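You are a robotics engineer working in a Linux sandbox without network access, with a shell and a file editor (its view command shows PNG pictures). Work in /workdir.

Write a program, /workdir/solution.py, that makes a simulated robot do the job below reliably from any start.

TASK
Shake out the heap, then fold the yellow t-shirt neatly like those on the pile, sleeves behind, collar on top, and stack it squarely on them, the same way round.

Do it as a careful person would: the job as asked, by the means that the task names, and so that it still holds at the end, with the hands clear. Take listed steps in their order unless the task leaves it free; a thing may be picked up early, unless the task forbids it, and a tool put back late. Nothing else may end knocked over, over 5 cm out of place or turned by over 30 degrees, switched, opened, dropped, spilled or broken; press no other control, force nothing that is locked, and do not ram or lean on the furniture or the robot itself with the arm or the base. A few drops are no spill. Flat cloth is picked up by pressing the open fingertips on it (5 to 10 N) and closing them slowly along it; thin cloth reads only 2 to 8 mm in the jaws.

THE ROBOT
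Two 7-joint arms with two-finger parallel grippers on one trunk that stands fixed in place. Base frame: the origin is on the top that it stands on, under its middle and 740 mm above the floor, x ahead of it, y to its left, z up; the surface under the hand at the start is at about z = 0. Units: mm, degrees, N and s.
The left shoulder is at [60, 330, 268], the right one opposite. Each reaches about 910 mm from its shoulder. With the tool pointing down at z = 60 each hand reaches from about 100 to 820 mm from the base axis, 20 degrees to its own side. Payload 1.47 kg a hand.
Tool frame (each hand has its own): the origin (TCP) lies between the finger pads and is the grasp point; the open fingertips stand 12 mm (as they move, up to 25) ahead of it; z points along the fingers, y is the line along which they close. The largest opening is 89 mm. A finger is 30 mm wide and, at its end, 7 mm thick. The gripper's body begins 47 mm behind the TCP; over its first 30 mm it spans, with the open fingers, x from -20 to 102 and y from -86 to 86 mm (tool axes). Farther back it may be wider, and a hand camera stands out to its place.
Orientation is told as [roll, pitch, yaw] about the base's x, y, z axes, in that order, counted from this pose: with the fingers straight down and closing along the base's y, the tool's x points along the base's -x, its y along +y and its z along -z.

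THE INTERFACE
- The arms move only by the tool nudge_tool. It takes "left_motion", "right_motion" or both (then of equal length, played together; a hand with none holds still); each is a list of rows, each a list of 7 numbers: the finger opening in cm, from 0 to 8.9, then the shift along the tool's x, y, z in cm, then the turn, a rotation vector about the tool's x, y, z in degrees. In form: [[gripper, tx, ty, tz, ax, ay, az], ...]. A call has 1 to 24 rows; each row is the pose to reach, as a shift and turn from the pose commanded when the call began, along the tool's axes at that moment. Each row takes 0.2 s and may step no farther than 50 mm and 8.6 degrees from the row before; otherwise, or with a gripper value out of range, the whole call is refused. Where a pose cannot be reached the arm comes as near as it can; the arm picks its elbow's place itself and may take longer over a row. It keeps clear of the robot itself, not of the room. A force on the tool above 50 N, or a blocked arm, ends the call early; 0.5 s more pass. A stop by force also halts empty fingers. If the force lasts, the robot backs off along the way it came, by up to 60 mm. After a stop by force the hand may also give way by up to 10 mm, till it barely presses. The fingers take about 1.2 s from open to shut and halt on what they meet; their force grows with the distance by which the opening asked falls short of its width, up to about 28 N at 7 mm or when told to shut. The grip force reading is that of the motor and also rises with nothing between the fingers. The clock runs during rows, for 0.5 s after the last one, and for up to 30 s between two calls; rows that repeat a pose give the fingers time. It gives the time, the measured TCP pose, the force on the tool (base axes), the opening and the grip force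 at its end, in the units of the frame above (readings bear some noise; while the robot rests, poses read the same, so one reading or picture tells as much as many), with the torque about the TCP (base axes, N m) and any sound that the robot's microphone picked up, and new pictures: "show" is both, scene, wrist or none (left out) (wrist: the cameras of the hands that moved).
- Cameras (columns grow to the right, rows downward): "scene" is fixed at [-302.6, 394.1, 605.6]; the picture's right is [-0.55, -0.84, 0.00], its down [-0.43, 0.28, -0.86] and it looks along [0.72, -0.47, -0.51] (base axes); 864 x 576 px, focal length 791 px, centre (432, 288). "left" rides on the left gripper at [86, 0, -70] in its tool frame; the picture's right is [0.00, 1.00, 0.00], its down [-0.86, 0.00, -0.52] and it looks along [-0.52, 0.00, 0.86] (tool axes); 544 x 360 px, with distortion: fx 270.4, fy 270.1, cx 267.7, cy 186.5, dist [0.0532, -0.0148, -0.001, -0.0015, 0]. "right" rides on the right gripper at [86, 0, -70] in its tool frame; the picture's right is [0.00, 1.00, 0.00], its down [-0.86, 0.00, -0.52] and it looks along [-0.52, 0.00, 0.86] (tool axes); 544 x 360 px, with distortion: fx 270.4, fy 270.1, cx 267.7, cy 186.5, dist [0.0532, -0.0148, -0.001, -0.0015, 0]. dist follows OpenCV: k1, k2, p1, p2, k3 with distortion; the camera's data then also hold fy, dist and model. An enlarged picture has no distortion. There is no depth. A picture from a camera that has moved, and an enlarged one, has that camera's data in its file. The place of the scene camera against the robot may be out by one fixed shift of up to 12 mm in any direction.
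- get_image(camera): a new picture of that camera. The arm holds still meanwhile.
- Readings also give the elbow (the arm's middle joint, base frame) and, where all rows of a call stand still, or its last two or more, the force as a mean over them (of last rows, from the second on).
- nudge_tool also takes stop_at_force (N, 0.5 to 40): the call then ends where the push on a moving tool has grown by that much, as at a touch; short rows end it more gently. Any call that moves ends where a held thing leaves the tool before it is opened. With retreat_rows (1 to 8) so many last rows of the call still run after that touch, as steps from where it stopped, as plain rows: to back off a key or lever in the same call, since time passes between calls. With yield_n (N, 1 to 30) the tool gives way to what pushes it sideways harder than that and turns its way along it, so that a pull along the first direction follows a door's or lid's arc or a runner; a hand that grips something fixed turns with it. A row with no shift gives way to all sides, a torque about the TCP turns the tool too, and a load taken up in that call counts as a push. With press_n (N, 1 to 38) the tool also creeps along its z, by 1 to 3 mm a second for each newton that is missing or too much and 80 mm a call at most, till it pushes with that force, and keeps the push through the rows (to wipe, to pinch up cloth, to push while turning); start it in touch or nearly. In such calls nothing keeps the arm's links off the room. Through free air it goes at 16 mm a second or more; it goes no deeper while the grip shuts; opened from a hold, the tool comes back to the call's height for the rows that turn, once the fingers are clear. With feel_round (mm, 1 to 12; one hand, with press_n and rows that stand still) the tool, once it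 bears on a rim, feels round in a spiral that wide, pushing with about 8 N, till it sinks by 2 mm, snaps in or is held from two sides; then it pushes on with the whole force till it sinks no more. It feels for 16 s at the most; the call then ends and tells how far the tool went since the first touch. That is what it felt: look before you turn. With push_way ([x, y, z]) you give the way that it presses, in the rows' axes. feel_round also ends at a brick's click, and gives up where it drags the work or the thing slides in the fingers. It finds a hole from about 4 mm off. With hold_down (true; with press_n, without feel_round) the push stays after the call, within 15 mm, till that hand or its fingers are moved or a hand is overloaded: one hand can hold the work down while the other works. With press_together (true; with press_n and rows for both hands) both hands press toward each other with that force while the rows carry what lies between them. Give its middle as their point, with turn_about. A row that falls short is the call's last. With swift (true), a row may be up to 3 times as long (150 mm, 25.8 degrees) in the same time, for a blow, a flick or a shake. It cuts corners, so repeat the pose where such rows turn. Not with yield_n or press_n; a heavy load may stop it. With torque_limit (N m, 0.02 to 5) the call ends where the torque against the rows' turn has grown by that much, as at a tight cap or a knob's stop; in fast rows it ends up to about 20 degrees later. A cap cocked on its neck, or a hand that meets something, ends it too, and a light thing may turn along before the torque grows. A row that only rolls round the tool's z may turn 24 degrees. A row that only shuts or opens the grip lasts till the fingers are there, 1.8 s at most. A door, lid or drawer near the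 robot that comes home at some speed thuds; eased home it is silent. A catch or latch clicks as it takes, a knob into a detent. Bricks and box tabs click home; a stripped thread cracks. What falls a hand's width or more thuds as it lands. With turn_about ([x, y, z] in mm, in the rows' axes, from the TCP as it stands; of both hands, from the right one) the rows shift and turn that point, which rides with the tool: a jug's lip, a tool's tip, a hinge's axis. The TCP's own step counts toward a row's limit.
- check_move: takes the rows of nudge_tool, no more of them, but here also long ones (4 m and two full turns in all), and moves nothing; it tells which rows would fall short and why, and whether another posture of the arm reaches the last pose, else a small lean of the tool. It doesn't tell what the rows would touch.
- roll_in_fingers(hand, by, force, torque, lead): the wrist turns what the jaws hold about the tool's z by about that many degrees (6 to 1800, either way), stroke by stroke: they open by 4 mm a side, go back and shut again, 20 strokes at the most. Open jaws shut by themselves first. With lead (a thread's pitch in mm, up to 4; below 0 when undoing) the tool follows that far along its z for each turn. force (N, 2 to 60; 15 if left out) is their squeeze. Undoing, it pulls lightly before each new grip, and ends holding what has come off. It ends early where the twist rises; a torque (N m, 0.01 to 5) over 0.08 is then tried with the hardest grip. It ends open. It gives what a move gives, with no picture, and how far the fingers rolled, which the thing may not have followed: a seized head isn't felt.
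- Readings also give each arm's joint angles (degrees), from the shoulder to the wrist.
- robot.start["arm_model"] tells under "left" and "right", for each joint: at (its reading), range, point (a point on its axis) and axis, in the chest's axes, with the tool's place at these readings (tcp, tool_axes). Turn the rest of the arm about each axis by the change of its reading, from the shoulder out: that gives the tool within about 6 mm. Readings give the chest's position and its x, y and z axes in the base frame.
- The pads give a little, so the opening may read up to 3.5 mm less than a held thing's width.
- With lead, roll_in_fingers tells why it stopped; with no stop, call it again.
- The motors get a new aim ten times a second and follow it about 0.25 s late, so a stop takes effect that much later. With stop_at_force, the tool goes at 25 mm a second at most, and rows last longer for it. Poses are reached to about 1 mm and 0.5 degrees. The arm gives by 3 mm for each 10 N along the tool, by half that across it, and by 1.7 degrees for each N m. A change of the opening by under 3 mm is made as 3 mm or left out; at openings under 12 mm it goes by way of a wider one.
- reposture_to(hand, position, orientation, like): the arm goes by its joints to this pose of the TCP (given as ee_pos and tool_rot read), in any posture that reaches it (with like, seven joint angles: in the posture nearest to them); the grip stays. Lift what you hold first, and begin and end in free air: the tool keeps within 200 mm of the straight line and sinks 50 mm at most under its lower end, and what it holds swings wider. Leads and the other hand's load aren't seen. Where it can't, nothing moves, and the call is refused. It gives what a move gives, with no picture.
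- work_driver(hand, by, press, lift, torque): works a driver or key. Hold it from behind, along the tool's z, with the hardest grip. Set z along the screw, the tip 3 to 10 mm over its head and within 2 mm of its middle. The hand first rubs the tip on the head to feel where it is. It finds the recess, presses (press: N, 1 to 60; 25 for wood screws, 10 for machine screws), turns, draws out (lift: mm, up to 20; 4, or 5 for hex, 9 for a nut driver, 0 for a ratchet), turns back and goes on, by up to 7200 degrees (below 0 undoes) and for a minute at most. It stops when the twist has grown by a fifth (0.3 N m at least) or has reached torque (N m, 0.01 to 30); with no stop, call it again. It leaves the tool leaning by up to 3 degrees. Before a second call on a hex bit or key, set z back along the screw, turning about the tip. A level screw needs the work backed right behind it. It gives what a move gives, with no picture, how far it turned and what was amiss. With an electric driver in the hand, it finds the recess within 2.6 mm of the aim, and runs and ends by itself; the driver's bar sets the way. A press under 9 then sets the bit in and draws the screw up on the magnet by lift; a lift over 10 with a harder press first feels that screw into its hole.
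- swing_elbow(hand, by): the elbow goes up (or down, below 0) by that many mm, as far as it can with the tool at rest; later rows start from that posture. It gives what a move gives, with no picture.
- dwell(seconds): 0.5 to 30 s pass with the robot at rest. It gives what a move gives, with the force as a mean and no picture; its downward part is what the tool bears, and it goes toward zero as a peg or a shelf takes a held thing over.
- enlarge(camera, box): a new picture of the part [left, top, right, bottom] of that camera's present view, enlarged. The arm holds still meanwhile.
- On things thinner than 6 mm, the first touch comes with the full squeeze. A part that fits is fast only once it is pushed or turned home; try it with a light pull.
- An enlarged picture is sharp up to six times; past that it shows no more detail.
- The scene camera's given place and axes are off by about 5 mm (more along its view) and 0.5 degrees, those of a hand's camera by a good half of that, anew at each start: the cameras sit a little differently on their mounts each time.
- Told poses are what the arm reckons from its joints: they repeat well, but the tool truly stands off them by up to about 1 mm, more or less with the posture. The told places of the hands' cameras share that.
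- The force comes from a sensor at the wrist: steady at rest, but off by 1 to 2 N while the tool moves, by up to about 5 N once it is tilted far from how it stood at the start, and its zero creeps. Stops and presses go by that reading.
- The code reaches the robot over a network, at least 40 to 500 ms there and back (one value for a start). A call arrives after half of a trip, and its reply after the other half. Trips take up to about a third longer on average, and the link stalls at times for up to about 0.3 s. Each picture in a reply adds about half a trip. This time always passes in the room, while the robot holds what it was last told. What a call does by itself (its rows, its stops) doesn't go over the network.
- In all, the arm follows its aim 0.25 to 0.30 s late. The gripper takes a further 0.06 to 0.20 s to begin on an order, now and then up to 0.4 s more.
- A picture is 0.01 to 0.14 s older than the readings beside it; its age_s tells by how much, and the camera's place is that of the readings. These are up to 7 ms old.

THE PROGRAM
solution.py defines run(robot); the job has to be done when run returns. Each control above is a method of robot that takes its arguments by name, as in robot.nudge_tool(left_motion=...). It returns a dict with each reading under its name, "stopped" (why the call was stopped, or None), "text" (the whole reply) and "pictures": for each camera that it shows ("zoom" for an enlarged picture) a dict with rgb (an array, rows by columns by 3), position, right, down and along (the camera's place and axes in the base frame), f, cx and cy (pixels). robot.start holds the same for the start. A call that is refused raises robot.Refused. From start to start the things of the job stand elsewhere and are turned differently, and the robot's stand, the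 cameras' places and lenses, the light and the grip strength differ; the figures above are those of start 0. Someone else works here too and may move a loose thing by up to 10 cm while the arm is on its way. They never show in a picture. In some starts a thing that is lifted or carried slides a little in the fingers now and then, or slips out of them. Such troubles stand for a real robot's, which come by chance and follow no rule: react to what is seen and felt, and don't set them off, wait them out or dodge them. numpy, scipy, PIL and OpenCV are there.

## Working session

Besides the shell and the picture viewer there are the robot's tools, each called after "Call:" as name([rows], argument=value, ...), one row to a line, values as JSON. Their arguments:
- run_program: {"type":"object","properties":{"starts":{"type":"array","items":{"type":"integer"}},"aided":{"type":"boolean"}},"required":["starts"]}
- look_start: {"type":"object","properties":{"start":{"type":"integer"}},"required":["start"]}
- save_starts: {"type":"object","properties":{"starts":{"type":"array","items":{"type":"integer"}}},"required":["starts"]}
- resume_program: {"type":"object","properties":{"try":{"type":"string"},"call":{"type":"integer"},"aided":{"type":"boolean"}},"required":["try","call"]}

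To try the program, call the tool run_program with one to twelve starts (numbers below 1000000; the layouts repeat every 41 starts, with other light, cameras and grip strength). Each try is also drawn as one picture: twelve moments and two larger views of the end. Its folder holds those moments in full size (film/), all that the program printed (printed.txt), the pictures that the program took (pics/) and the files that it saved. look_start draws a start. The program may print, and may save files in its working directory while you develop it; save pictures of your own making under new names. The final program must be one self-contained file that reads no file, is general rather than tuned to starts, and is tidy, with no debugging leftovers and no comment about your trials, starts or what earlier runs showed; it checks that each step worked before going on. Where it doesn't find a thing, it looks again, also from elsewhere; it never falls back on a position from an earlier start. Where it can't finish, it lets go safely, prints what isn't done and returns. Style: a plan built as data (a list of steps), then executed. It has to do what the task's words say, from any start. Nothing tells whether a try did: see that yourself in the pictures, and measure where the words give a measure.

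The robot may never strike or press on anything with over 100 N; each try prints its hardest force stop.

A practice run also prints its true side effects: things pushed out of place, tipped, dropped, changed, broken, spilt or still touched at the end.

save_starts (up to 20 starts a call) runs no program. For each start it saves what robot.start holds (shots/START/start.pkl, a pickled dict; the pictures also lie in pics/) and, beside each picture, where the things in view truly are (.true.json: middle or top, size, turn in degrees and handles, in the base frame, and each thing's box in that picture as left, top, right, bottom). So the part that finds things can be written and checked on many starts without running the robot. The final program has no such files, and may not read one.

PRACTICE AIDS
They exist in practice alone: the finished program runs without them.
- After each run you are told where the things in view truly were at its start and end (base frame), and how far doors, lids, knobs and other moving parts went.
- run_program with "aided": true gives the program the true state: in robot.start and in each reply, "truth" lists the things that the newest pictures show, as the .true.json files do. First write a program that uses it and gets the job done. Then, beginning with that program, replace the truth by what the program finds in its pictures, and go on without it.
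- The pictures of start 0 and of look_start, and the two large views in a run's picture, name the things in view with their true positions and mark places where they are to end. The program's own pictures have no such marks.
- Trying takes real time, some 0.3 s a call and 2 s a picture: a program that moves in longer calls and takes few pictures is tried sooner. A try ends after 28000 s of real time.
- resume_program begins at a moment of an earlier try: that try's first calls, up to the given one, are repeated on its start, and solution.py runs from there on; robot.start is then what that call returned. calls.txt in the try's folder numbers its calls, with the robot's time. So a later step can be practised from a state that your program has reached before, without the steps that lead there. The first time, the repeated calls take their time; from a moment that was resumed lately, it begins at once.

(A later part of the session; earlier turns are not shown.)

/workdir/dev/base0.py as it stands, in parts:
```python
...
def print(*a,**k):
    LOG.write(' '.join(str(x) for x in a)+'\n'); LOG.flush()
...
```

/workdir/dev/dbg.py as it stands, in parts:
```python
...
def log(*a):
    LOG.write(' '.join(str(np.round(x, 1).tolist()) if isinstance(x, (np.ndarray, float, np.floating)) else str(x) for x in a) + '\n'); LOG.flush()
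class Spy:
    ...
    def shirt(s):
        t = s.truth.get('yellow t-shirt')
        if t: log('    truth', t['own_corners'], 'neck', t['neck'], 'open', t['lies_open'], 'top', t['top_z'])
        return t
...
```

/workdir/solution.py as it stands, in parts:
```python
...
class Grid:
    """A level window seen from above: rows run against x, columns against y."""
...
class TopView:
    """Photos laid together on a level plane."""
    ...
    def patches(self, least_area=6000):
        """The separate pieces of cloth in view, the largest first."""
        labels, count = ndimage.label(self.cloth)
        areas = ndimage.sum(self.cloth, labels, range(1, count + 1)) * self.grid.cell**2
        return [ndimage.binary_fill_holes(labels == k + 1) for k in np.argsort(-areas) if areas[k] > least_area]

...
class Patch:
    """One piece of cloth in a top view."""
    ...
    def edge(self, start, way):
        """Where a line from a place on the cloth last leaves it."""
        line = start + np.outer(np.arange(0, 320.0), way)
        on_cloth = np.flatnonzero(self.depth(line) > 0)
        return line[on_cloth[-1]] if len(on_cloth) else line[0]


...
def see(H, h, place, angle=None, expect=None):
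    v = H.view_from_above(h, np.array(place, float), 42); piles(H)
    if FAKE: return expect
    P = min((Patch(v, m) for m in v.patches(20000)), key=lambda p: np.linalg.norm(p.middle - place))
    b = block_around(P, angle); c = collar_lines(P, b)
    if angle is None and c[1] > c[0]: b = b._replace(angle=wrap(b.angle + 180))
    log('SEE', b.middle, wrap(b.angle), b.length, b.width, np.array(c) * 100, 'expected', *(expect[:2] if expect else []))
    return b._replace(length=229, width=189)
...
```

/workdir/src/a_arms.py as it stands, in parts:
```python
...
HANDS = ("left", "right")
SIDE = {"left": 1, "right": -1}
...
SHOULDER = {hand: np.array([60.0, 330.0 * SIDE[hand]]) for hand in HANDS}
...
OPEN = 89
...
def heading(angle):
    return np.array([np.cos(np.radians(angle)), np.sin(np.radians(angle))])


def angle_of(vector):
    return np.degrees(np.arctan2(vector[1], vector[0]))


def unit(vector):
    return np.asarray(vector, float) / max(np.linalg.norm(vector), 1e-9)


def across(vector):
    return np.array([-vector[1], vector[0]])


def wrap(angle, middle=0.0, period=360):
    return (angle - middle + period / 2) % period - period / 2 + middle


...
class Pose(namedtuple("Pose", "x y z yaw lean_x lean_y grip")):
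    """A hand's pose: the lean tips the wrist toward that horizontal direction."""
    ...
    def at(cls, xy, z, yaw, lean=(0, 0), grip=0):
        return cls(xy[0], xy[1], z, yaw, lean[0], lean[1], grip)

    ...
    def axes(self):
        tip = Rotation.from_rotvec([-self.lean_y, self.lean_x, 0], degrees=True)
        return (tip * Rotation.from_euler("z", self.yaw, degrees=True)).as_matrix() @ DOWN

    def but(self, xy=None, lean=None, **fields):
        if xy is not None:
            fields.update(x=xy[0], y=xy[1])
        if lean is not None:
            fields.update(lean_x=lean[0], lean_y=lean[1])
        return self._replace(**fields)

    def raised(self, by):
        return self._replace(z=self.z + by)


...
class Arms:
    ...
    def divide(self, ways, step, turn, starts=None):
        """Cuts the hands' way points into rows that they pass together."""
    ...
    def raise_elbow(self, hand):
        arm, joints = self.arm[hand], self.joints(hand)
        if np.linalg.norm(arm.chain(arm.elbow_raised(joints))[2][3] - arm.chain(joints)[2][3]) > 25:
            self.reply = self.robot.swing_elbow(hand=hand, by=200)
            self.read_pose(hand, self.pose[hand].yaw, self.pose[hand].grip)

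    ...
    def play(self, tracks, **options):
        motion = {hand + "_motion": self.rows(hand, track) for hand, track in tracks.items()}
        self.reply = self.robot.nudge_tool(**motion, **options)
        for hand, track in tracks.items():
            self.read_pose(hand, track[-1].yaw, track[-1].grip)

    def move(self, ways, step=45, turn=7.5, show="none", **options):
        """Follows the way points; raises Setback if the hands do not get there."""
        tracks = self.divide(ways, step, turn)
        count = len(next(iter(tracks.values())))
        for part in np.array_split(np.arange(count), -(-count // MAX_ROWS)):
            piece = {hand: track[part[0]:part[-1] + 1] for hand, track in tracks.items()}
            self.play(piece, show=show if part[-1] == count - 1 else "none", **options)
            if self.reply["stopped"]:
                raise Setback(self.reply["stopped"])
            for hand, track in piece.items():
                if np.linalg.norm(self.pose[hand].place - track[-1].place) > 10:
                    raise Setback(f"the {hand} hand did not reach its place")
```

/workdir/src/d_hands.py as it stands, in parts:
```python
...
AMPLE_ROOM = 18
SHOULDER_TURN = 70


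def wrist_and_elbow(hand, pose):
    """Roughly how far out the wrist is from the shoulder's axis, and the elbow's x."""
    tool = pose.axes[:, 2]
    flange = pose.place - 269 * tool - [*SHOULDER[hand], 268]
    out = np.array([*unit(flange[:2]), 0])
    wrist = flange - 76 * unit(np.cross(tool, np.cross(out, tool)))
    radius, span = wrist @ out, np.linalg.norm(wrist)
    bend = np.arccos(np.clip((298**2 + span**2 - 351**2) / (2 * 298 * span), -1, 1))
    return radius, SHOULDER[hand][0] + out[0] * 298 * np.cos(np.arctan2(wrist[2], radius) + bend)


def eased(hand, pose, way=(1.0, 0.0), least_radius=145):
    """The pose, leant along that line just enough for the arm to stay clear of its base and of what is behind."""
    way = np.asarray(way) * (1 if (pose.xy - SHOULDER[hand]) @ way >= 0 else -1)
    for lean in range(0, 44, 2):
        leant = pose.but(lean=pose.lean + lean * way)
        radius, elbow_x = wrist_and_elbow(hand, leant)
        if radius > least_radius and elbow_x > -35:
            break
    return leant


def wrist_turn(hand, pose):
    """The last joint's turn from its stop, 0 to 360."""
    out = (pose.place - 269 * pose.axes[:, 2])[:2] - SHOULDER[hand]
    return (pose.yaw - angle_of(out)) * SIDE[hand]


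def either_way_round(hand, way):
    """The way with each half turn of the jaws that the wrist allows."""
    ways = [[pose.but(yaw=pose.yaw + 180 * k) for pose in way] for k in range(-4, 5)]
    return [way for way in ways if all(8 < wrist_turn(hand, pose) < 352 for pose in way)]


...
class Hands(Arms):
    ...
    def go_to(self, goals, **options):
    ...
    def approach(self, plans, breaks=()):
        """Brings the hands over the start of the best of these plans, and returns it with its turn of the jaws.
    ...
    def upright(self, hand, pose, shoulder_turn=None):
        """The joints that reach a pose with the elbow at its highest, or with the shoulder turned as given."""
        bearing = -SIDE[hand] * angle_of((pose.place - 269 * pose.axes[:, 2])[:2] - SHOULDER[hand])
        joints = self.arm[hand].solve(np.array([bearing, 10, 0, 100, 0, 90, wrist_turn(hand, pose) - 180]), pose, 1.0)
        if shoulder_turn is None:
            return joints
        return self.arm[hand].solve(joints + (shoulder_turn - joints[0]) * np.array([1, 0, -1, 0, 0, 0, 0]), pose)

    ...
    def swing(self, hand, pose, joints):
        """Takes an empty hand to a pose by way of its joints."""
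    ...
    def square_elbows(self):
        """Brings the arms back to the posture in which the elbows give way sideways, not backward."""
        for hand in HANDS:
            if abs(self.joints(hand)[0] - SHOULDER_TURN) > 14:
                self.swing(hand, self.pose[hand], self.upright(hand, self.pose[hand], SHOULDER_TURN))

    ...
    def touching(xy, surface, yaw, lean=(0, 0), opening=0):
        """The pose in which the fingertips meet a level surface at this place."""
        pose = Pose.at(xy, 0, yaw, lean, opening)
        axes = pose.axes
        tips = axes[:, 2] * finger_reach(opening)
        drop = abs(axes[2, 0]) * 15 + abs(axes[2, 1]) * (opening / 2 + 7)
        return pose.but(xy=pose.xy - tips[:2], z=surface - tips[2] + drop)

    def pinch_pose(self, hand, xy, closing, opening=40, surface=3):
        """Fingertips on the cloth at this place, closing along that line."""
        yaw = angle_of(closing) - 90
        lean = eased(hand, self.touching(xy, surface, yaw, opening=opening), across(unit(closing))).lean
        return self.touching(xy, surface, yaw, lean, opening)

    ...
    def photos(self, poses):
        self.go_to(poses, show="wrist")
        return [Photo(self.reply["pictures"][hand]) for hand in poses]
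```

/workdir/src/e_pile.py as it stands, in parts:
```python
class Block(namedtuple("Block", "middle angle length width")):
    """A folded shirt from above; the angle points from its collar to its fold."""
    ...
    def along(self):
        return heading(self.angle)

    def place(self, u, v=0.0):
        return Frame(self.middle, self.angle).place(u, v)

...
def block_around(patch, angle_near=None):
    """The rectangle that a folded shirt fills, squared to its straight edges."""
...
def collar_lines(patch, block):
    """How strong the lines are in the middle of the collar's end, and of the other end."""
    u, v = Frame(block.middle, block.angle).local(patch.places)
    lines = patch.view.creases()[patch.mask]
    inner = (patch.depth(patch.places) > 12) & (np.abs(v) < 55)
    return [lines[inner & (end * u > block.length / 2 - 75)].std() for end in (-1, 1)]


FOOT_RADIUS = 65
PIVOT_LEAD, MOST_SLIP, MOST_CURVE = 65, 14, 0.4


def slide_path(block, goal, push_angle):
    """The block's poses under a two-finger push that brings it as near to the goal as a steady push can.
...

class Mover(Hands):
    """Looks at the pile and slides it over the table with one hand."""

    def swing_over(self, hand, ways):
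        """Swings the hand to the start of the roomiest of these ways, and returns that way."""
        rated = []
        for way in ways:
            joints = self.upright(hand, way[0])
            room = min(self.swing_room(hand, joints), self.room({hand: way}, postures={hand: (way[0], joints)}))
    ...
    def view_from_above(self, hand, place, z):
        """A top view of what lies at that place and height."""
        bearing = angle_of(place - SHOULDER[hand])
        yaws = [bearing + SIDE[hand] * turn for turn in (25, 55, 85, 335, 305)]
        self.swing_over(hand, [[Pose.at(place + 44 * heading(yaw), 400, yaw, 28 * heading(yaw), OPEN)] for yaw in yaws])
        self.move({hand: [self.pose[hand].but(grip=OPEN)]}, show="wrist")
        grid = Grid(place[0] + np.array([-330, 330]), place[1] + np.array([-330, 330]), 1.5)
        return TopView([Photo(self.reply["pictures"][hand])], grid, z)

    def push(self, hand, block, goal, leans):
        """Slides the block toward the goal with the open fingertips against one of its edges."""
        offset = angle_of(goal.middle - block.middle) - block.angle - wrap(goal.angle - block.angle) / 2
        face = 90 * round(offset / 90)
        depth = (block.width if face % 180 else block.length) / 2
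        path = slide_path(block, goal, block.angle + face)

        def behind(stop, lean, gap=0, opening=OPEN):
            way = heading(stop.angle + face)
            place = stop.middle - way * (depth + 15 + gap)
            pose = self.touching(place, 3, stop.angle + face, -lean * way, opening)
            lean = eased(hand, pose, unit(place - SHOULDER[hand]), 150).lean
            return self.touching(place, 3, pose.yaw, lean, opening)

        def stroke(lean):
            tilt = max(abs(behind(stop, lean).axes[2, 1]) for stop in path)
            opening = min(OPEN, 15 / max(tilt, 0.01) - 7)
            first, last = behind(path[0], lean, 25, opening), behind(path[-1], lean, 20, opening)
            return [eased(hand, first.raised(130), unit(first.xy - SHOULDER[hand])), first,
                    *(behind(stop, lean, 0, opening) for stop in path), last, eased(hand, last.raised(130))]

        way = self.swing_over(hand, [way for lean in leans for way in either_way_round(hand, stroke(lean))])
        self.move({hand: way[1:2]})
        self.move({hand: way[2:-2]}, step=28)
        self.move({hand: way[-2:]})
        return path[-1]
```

View /workdir/pics/a.jpg

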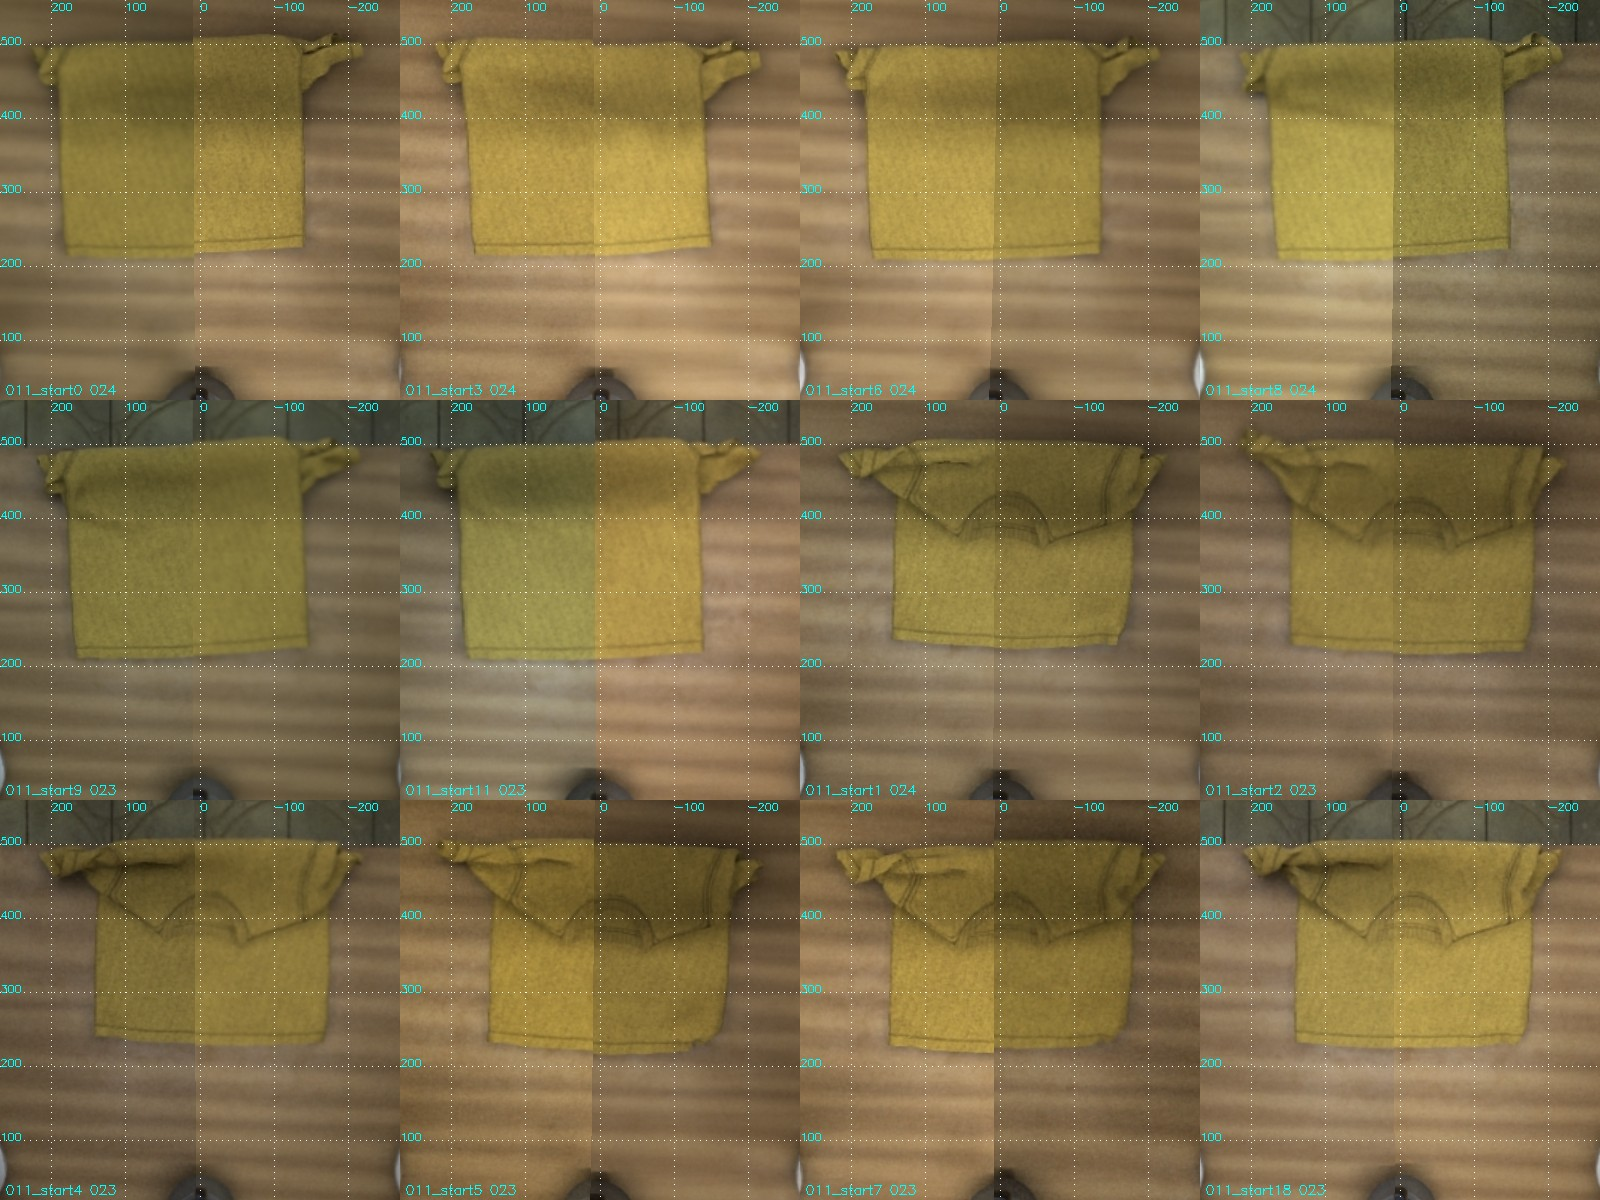

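```bash
cd /workdir; python - <<'E'
s=open('src/d_hands.py').read()
a=s.index('def wrist_and_elbow'); b=s.index('def wrist_turn')
s=s[:a]+'''def wrist_and_elbow(hand, pose):
    """Roughly how far the wrist is from the shoulder's axis and from the shoulder, and the elbow's x."""
    tool = pose.axes[:, 2]
    flange = pose.place - 269 * tool - [*SHOULDER[hand], 268]
    out = np.array([*unit(flange[:2]), 0])
    wrist = flange - 76 * unit(np.cross(tool, np.cross(out, tool)))
    radius, span = wrist @ out, np.linalg.norm(wrist)
    bend = np.arccos(np.clip((298**2 + span**2 - 351**2) / (2 * 298 * span), -1, 1))
    return radius, span, SHOULDER[hand][0] + out[0] * 298 * np.cos(np.arctan2(wrist[2], radius) + bend)


def eased(hand, pose, way=(1.0, 0.0)):
    """The pose, leant along that line just enough for the arm to be neither cramped nor stretched."""
    way = np.asarray(way) * (1 if (pose.xy - SHOULDER[hand]) @ way >= 0 else -1)
    stretched = wrist_and_elbow(hand, pose)[1] > LONGEST_SPAN
    for lean in range(0, 44, 2):
        leant = pose.but(lean=pose.lean + lean * (-way if stretched else way))
        radius, span, elbow_x = wrist_and_elbow(hand, leant)
        if radius > 145 and elbow_x > -35 and span <= LONGEST_SPAN:
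            break
    return leant


'''+s[b:]
s=s.replace("SHOULDER_TURN = 70\n","SHOULDER_TURN = 70\nLONGEST_SPAN = 615\n")
s=s.replace('''def either_way_round(hand, way):
    """The way with each half turn of the jaws that the wrist allows."""
    ways = [[pose.but(yaw=pose.yaw + 180 * k) for pose in way] for k in range(-4, 5)]
''','''def wound(hand, way, period=180):
    """The way with each further half or whole turn of the jaws that the wrist allows."""
    ways = [[pose.but(yaw=pose.yaw + period * k) for pose in way] for k in range(-4, 5)]
''').replace("either_way_round","wound")
open('src/d_hands.py','w').write(s)

s=open('src/a_arms.py').read()
s=s.replace('''            self.play(piece, show=show if part[-1] == count - 1 else "none", **options)
''','''            shown = show if part[-1] == count - 1 else "none"
            self.play(piece, show=shown, **options)
            if "left the tool" in (self.reply["stopped"] or "") and all(track[-1].grip for track in piece.values()):
                self.play(self.divide({hand: track[-1:] for hand, track in piece.items()}, step, turn), show=shown, **options)
''')
open('src/a_arms.py','w').write(s)

s=open('src/e_pile.py').read()
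a=s.index('    def push(self')
s=s[:a]+'''    def slide(self, hand, stops, top, force=SLIDE_FORCE):
        """Presses the open fingertips on the pile and draws it through these poses; returns the height felt."""
        def on(block, closing):
            return self.pinch_pose(hand, block.middle, heading(block.angle + closing), 80, top)._replace(
                yaw=block.angle + closing - 90)

        def stroke(closing):
            way = [on(block, closing) for block in stops]
            return [eased(hand, way[0].raised(130), unit(way[0].xy - SHOULDER[hand])), *way, eased(hand, way[-1].raised(130))]

        way = self.swing_over(hand, [way for closing in (0, 90) for way in wound(hand, stroke(closing))])
        self.move({hand: [way[1].raised(25)]})
        self.play(self.divide({hand: [way[1].raised(-25)]}, 5, 5), stop_at_force=4)
        felt = top + self.pose[hand].z - way[1].z
        self.play({hand: [self.pose[hand]] * 4}, press_n=force)
        sunk = self.pose[hand].z - way[1].z
        self.move({hand: [pose.raised(sunk) for pose in way[2:-1]]}, step=24, turn=8)
        self.move({hand: way[-1:]})
        return felt

    def push(self, hand, block, goal):
        """Slides the block toward the goal with the open fingertips against one of its edges."""
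        offset = angle_of(goal.middle - block.middle) - block.angle - wrap(goal.angle - block.angle) / 2
        face = 90 * round(offset / 90)
        depth = (block.width if face % 180 else block.length) / 2 + 15
        path = slide_path(block, goal, block.angle + face)

        def behind(stop, gap=0):
            way = heading(stop.angle + face)
            return self.touching(stop.middle - way * (depth + gap), 2, stop.angle + face, -4 * way, OPEN)

        first, last = behind(path[0], 25), behind(path[-1], 20)
        stroke = [eased(hand, first.raised(150)), first, *map(behind, path), last, eased(hand, last.raised(150))]
        way = self.swing_over(hand, wound(hand, stroke, 360))
        self.move({hand: way[1:2]})
        self.move({hand: way[2:-2]}, step=28)
        self.move({hand: way[-2:]})
        return path[-1]
'''
s=s.replace("FOOT_RADIUS = 65\n","FOOT_RADIUS = 65\nSLIDE_FORCE = 18\n")
s=s.replace("        self.move({hand: [self.pose[hand].but(grip=OPEN)]}, show=\"wrist\")\n","        self.move({hand: [self.pose[hand].but(grip=OPEN)]}, show=\"wrist\")\n")
open('src/e_pile.py','w').write(s)
E
cat > dev/e6.py <<'E'

BENCH = Grid((20, 620), (-390, 390), 1.5)
FAKE = 'PILE' in os.environ
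def look(H, z=15):
    ph = H.photos({h: Pose.at((330, 110 * SIDE[h]), 440, 0, (26, 0), OPEN) for h in HANDS})
    v = TopView(ph, BENCH, z); H.robot.shirt(); log('LOOK'); H.square_elbows()
    return min((Patch(v, m) for m in v.patches()), key=lambda p: abs(p.middle[1]))
def piles(H):
    ts = sorted((t for t in H.reply.get('truth') or [] if t['name'].startswith('folded')), key=lambda t: -t['centre'][2])
    log('    piles', [(t['centre'], wrap(t['yaw'] - 90)) for t in ts]); H.robot.shirt()
def see(H, h, place, angle=None, expect=None, z=42):
    v = H.view_from_above(h, np.array(place, float), z); piles(H)
    if FAKE: return expect
    P = min((Patch(v, m) for m in v.patches(20000)), key=lambda p: np.linalg.norm(p.middle - place))
    b = block_around(P, angle); c = collar_lines(P, b)
    if angle is None and c[1] > c[0]: b = b._replace(angle=wrap(b.angle + 180))
    log('SEE', b.middle, wrap(b.angle), b.length, b.width, np.array(c, float) * 100, 'expected', *(expect[:2] if expect else []))
    return b._replace(length=229, width=189)
def carry(H, P, packet, pile, top):
    lean, opening, depth, half = 45, 50, 22, packet.width / 2 - 24
    turn = wrap(pile.angle - packet.angle, 0, 180); ln = packet.length
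    fold = packet.place(ln / 2); high = top + ln + 30
    end = pile.place(ln / 2 - 24); begin = end - pile.along * (ln + 5)
    plan = {}
    for h in HANDS:
        s = SIDE[h]; out = packet.along; yaw = packet.angle - 90
        def T(xy, z, t, l):
            o = heading(packet.angle + turn * t); v = across(o) * s
            p = H.touching(xy + v * (half + 3), z, yaw + turn * t, o * l + v * 5)
            return H.touching(xy + v * (half + 3), z, p.yaw, eased(h, p).lean)
        e = P.edge(packet.place(0, s * half), out)
        way = [H.touching(e - out * (depth + opening / 2 * np.cos(np.radians(lean))), 2, yaw, out * lean + across(out) * s * 5, opening),
               T(fold - out * 20, 45, 0, lean), T(fold - out * 40, 0.7 * ln, 0, 30), T(fold - out * 30, high, 0, 18), T(begin, high, 1, 0), T(begin, top + ln + 5, 1, 0)]
        way += [T(begin + (end - begin) * t, top + 14 + (ln - 14) * (1 - t) * (1 + 0.3 * t), 1, 0) for t in np.linspace(0, 1, 7)[1:]]
        p = way[-1].but(grip=34)
        plan[h] = way + [p.but(xy=p.xy + pile.along * 12).raised(20), eased(h, p.but(xy=p.xy + pile.along * 15).raised(100))]
    W = H.approach([plan], [4])
    pre = {h: w[0].but(xy=w[0].xy + packet.along * (depth + 12)) for h, w in W.items()}
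    H.move({h: [p.raised(60), p.raised(20), p] for h, p in pre.items()})
    H.move({h: [w[0]] for h, w in W.items()}, step=10)
    H.move({h: [H.pose[h].but(grip=0)] for h in HANDS})
    H.move({h: w[1:4] for h, w in W.items()}, step=25); H.robot.shirt()
    for h in HANDS: H.raise_elbow(h)
    H.move({h: w[4:6] for h, w in W.items()}, step=25, show='scene')
    H.move({h: w[6:-2] for h, w in W.items()}, step=25, show='scene')
    H.move({h: [H.pose[h].but(grip=34)] for h in HANDS})
    H.move({h: w[-2:] for h, w in W.items()}, step=20)
def park(H, o): H.go_to({o: Pose.at((400, 300 * SIDE[o]), 400, 25 * SIDE[o], (10, 0), OPEN)})
def run(robot):
    R = Spy(robot); H = Mover(R); h = 'right'; o = 'left'
    try:
        park(H, o)
        fake = None
        if FAKE: x, y, a = eval(os.environ['PILE']); fake = Block(np.array([x, y], float), a, 229, 189)
        home = see(H, h, (151, -535), None, fake)
        stage = home._replace(middle=np.array([360., 250 * SIDE[h]]), angle=0)
        via = home._replace(middle=home.place((270 - home.middle[0]) / home.along[0]))
        top = H.slide(h, [home, via, stage], 42); log('top', top)
        pile = see(H, h, stage.middle, 0, stage)
        p = Pose.at((330, 110 * SIDE[h]), 440, 0, (26, 0), OPEN); H.swing(h, p, H.upright(h, p, SHOULDER_TURN))
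        P = look(H, 22); packet = block_around(P, 0); log('packet', *packet)
        carry(H, P, packet, pile, 42)
        park(H, o)
        b = see(H, h, pile.middle, 0, pile, 65)
        log('T TEST')
        H.slide(h, [pile, via, home], 70, 14)
        see(H, h, home.middle, home.angle, home, 65)
    except Setback as e:
        log('SETBACK', e); print('setback', e)
E
cat src/[a-e]_*.py dev/dbg.py dev/e6.py > solution.py
PILE="151,-535,9" python dev/fake.py 4 011_start4:6 ; grep -v 'piles\|truth' /tmp/f_start4/log.txt | cut -c1-300
```

```text
setback no free way for the arm
#2 [0s t=1.5] nudge {'swift': True}  | l [400, 300, 400] [4, 9, 25] F[0.0, 0.0, 0.0] w89.0 e35 j31,-17,-21,103,-4,103,-144
#3 [0s t=1.5] repos {'like': [-77, -16, 0, 105, 7, 119, -164]}  | r [150, -579, 400] [0, 28, -91] F[0.0, 0.0, 0.0] w89.0 e53 j-77,-16,0,105,7,119,-164
#4 [0s t=2.4] nudge {'show': 'wrist'}  | r [150, -579, 400] [0, 28, -91] F[0.0, 0.0, 0.0] w89.0 e53 j-77,-16,0,105,7,119,-164
#5 [0s t=2.4] repos {'like': [-66, -52, 0, 164, 0, 68, 15]}  | r [151, -535, 187] [0, 0, 99] F[0.0, 0.0, 0.0] w89.0 e-20 j-66,-52,0,164,0,68,15
#6 [0s t=3.7] nudge   | r [151, -535, 82] [0, 0, 99] F[0.0, 0.0, 0.0] w80.0 e4 j-66,-38,0,176,0,42,15
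#7 [0s t=6.4] nudge {'stop_at_force': 4} STOP force | r [151, -535, 52] [0, 0, 99] F[0.0, 0.0, 0.0] w80.0 e20 j-66,-30,0,178,0,32,15
#8 [0s t=7.9] nudge {'press_n': 18}  | r [151, -535, 52] [0, 0, 99] F[0.0, 0.0, 0.0] w80.0 e20 j-66,-30,0,178,0,32,15
#9 [0s t=12.2] nudge   | r [360, -250, 52] [0, 0, 90] F[0.0, 0.0, 0.0] w80.0 e52 j-31,-13,50,161,21,30,90
#10 [0s t=13.5] nudge   | r [360, -250, 187] [2, 0, 90] F[0.0, 0.0, 0.0] w80.0 e-45 j-26,-35,38,149,23,64,85
top 37.0
#11 [0s t=13.5] repos {'like': [6, 0, 0, 88, 8, 119, -162]}  | r [403, -258, 400] [0, 28, -10] F[0.0, 0.0, 0.0] w80.0 e113 j6,0,0,88,8,119,-162
#12 [0s t=14.4] nudge {'show': 'wrist'}  | r [403, -258, 400] [0, 28, -10] F[0.0, 0.0, 0.0] w89.0 e113 j6,0,0,88,8,119,-162
#13 [0s t=14.4] repos {'like': [71, -3, -40, 84, 13, 120, -144]}  | r [330, -110, 440] [0, 26, 0] F[0.0, 0.0, 0.0] w89.0 e100 j71,-3,-40,84,13,120,-144
#15 [0s t=16.1] nudge {'show': 'wrist', 'swift': True}  | l [330, 110, 440] [0, 26, 0] F[0.0, 0.0, 0.0] w89.0 e96 j42,-3,-12,84,14,121,-146 | r [330, -110, 440] [0, 26, 0] F[0.0, 0.0, 0.0] w89.0 e100 j71,-3,-40,84,13,120,-144
LOOK
#16 [0s t=16.1] repos {'like': [71, -3, -40, 84, 13, 120, -144]}  | l [330, 110, 440] [0, 26, 0] F[0.0, 0.0, 0.0] w89.0 e99 j71,-3,-40,84,13,120,-144
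packet [191.2, -6.4] 3.9 211.4 170.3
    rooms [-34, 32] 0.2s
#18 [1s t=21.6] nudge {'swift': True}  | l [268, 62, 127] [-45, -5, -84] F[0.0, 0.0, 0.0] w50.0 e145 j32,10,1,128,29,80,112 | r [270, -64, 127] [45, -5, 92] F[0.0, 0.0, 0.0] w50.0 e154 j33,12,1,124,25,83,108
#19 [1s t=22.9] nudge   | l [302, 64, 42] [-45, -5, -84] F[0.0, 0.0, 0.0] w50.0 e206 j31,25,0,123,29,72,105 | r [303, -62, 42] [45, -5, 92] F[0.0, 0.0, 0.0] w50.0 e212 j32,27,1,119,25,75,104
#20 [1s t=24.4] nudge   | l [268, 62, 42] [-45, -5, -84] F[0.0, 0.0, 0.0] w50.0 e189 j33,21,1,129,31,69,106 | r [270, -64, 42] [45, -5, 92] F[0.0, 0.0, 0.0] w50.0 e195 j34,23,2,126,27,72,104
#21 [1s t=25.3] nudge   | l [268, 62, 42] [-45, -5, -84] F[0.0, 0.0, 0.0] w4 e189 j33,21,1,129,31,69,106 | r [270, -64, 42] [45, -5, 92] F[0.0, 0.0, 0.0] w4 e195 j34,23,2,126,27,72,104
#22 [1s t=28.6] nudge   | l [270, 65, 310] [-18, -5, -85] F[0.0, 0.0, 0.0] w4 e13 j35,-21,4,124,17,87,130 | r [279, -67, 310] [18, -5, 93] F[0.0, 0.0, 0.0] w4 e26 j36,-18,3,121,15,89,123
#23 [1s t=31.7] nudge {'show': 'scene'}  | l [225, -184, 284] [0, -5, -90] F[0.0, 0.0, 0.0] w4 e105 j48,9,25,99,-3,68,164 | r [240, -316, 283] [36, -5, 88] F[0.0, 0.0, 0.0] w4 e-25 j24,-29,-21,134,0,109,99
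#24 [1s t=35.2] nudge {'show': 'scene'}  | l [442, -184, 81] [0, -5, -90] F[0.0, 0.0, 0.0] w4 e225 j40,40,16,87,-10,50,148 | r [442, -316, 81] [0, -5, 90] F[0.0, 0.0, 0.0] w4 e105 j29,-2,-29,146,7,36,84
#25 [1s t=36.1] nudge   | l [442, -184, 81] [0, -5, -90] F[0.0, 0.0, 0.0] w34.0 e225 j40,40,16,87,-10,50,148 | r [442, -316, 81] [0, -5, 90] F[0.0, 0.0, 0.0] w34.0 e105 j29,-2,-29,146,7,36,84
#26 [1s t=38.2] nudge   | l [457, -184, 181] [0, -5, -90] F[0.0, 0.0, 0.0] w34.0 e215 j39,36,17,77,-8,64,146 | r [457, -316, 181] [0, -5, 90] F[0.0, 0.0, 0.0] w34.0 e58 j28,-12,-28,137,-1,54,91
#28 [1s t=42.7] nudge {'swift': True}  | l [400, 300, 400] [4, 9, 25] F[0.0, 0.0, 0.0] w89.0 e30 j3,-16,1,103,1,102,-151
#29 [1s t=42.7] repos {'like': [6, 0, 0, 88, 8, 119, -162]}  | r [403, -258, 400] [0, 28, -10] F[0.0, 0.0, 0.0] w34.0 e113 j6,0,0,88,8,119,-162
#30 [1s t=43.6] nudge {'show': 'wrist'}  | r [403, -258, 400] [0, 28, -10] F[0.0, 0.0, 0.0] w89.0 e113 j6,0,0,88,8,119,-162
T TEST
    room -57 [(0, 'right', 'rear', -57, [16, 13], [151, -535, 215, -261, 0, 0, 80], [-31, -60, -27, 158, -24, 79, 40])]
    room -57 [(0, 'right', 'rear', -57, [16, 13], [151, -535, 215, -81, 0, 0, 80], [-31, -60, -27, 158, -24, 79, -140])]
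    room -57 [(0, 'right', 'rear', -57, [16, 13], [151, -535, 215, -171, 0, 0, 80], [-31, -60, -27, 158, -24, 79, -50])]
SETBACK no free way for the arm
```

```bash
cd /workdir; python - <<'E'
s=open('src/e_pile.py').read()
s=s.replace("return [eased(hand, way[0].raised(130), unit(way[0].xy - SHOULDER[hand])), *way, eased(hand, way[-1].raised(130))]","return [drawn_up(hand, way[0], 120), *way, drawn_up(hand, way[-1], 110)]")
s=s.replace("stroke = [eased(hand, first.raised(150)), first, *map(behind, path), last, eased(hand, last.raised(150))]","stroke = [drawn_up(hand, first, 150), first, *map(behind, path), last, last.raised(70), drawn_up(hand, last, 150)]")
s=s.replace("""        self.move({hand: way[2:-2]}, step=28)
        self.move({hand: way[-2:]})""","""        self.move({hand: way[2:-3]}, step=28)
        self.move({hand: way[-3:]})""")
s=s.replace('''class Mover(Hands):''','''def drawn_up(hand, pose, by):
    """A pose above this one, with the wrist leant away from the arm's foot when it is near to it."""
    out = pose.xy - SHOULDER[hand]
    return pose.raised(by).but(lean=pose.lean + unit(out) * np.clip((360 - np.linalg.norm(out)) / 5, 0, 28))


class Mover(Hands):''')
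open('src/e_pile.py','w').write(s)
E
cat src/[a-e]_*.py dev/dbg.py dev/e6.py > solution.py
PILE="151,-535,9" python dev/fake.py 4 011_start4:6 ; grep -v 'piles\|truth' /tmp/f_start4/log.txt | cut -c1-300 | tail -12
```

```text
setback no free way for the arm
#23 [1s t=31.9] nudge {'show': 'scene'}  | l [225, -184, 284] [0, -5, -90] F[0.0, 0.0, 0.0] w4 e105 j48,9,25,99,-3,68,164 | r [240, -316, 283] [36, -5, 88] F[0.0, 0.0, 0.0] w4 e-25 j24,-29,-21,134,0,109,99
#24 [1s t=35.4] nudge {'show': 'scene'}  | l [442, -184, 81] [0, -5, -90] F[0.0, 0.0, 0.0] w4 e225 j40,40,16,87,-10,50,148 | r [442, -316, 81] [0, -5, 90] F[0.0, 0.0, 0.0] w4 e105 j29,-2,-29,146,7,36,84
#25 [1s t=36.3] nudge   | l [442, -184, 81] [0, -5, -90] F[0.0, 0.0, 0.0] w34.0 e225 j40,40,16,87,-10,50,148 | r [442, -316, 81] [0, -5, 90] F[0.0, 0.0, 0.0] w34.0 e105 j29,-2,-29,146,7,36,84
#26 [1s t=38.4] nudge   | l [457, -184, 181] [0, -5, -90] F[0.0, 0.0, 0.0] w34.0 e215 j39,36,17,77,-8,64,146 | r [457, -316, 181] [0, -5, 90] F[0.0, 0.0, 0.0] w34.0 e58 j28,-12,-28,137,-1,54,91
#28 [1s t=42.9] nudge {'swift': True}  | l [400, 300, 400] [4, 9, 25] F[0.0, 0.0, 0.0] w89.0 e30 j3,-16,1,103,1,102,-151
#29 [1s t=42.9] repos {'like': [6, 0, 0, 88, 8, 119, -162]}  | r [403, -258, 400] [0, 28, -10] F[0.0, 0.0, 0.0] w34.0 e113 j6,0,0,88,8,119,-162
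#30 [1s t=43.8] nudge {'show': 'wrist'}  | r [403, -258, 400] [0, 28, -10] F[0.0, 0.0, 0.0] w89.0 e113 j6,0,0,88,8,119,-162
T TEST
    room -17 [(0, 'right', 'rear', -17, [13, 13], [151, -535, 85, -261, 0, 0, 80], [-35, -46, -41, 174, -37, 51, 41])]
    room -17 [(0, 'right', 'rear', -17, [13, 13], [151, -535, 85, -81, 0, 0, 80], [-35, -46, -41, 174, -37, 51, -139])]
    room -17 [(0, 'right', 'rear', -17, [13, 13], [151, -535, 85, -171, 0, 0, 80], [-35, -46, -41, 174, -37, 51, -49])]
SETBACK no free way for the arm
```

```bash
cd /workdir; python - <<'E'
s=open('dev/e6.py').read()
s=s.replace('''        H.slide(h, [pile, via, home], 70, 14)
        see(H, h, home.middle, home.angle, home, 65)''','''        H.slide(h, [pile, via], 70, 14)
        b = see(H, h, via.middle, via.angle, via, 65)
        H.slide(h, [b, stage, stage._replace(angle=-170)], 70, 14)
        b = see(H, h, stage.middle, -170, stage, 65)''')
open('dev/e6.py','w').write(s)
E
cat src/[a-e]_*.py dev/dbg.py dev/e6.py > solution.py
PILE="151,-535,9" python dev/fake.py 4 011_start4:6 ; grep -v 'piles\|truth' /tmp/f_start4/log.txt | cut -c1-200 | tail -5
```

```text
#43 [1s t=64.4] nudge   | r [360, -250, 83] [0, 0, -129] F[0.0, 0.0, 0.0] w80.0 e17 j-24,-20,42,159,22,38,-53
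#44 [1s t=68.5] nudge   | r [360, -250, 83] [0, 0, 100] F[0.0, 0.0, 0.0] w80.0 e-2 j-46,-33,66,157,43,46,63
#45 [1s t=69.8] nudge   | r [360, -250, 195] [10, 1, 100] F[0.0, 0.0, 0.0] w80.0 e-15 j-48,-39,55,140,28,77,68
#46 [1s t=69.8] repos {'like': [6, 0, 0, 88, 8, 119, -162]}  | r [403, -258, 400] [0, 28, -10] F[0.0, 0.0, 0.0] w80.0 e113 j6,0,0,88,8,119,-162
#47 [1s t=70.7] nudge {'show': 'wrist'}  | r [403, -258, 400] [0, 28, -10] F[0.0, 0.0, 0.0] w89.0 e113 j6,0,0,88,8,119,-162
```

Call:
resume_program(try="011_start4", call=63, aided=true)

```text
start 4: the program ran to its end; ended at 278 s after 48 calls; force stops 0; side effects: tee pile tipped; tee pile on the floor; tee pile was pushed out of place; tee pile was pushed out of place; picture: runs/029_start4/film.png
truly, at the start (base frame, mm): yellow t-shirt middle [223.0, 8.0, 32.0], its own corners (two of the hem, then the upper outer ends) [[227.0, -71.0, 1.0], [218.0, 1.0, 1.0], [321.0, 57.0, 1.0], [146.0, -47.0, 1.0]], the middle of its top edge [245.0, 92.0, 5.0], 20% lying open
truly, at the end (base frame, mm): yellow t-shirt middle [339.0, -240.0, 40.0], its own corners (two of the hem, then the upper outer ends) [[337.0, -138.0, 25.0], [483.0, -262.0, 13.0], [379.0, -287.0, 51.0], [269.0, -224.0, 36.0]], the middle of its top edge [366.0, -143.0, 29.0], 26% lying open; folded yellow t-shirt middle [353.0, -231.0, 10.0], turned 65.0 degrees
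```

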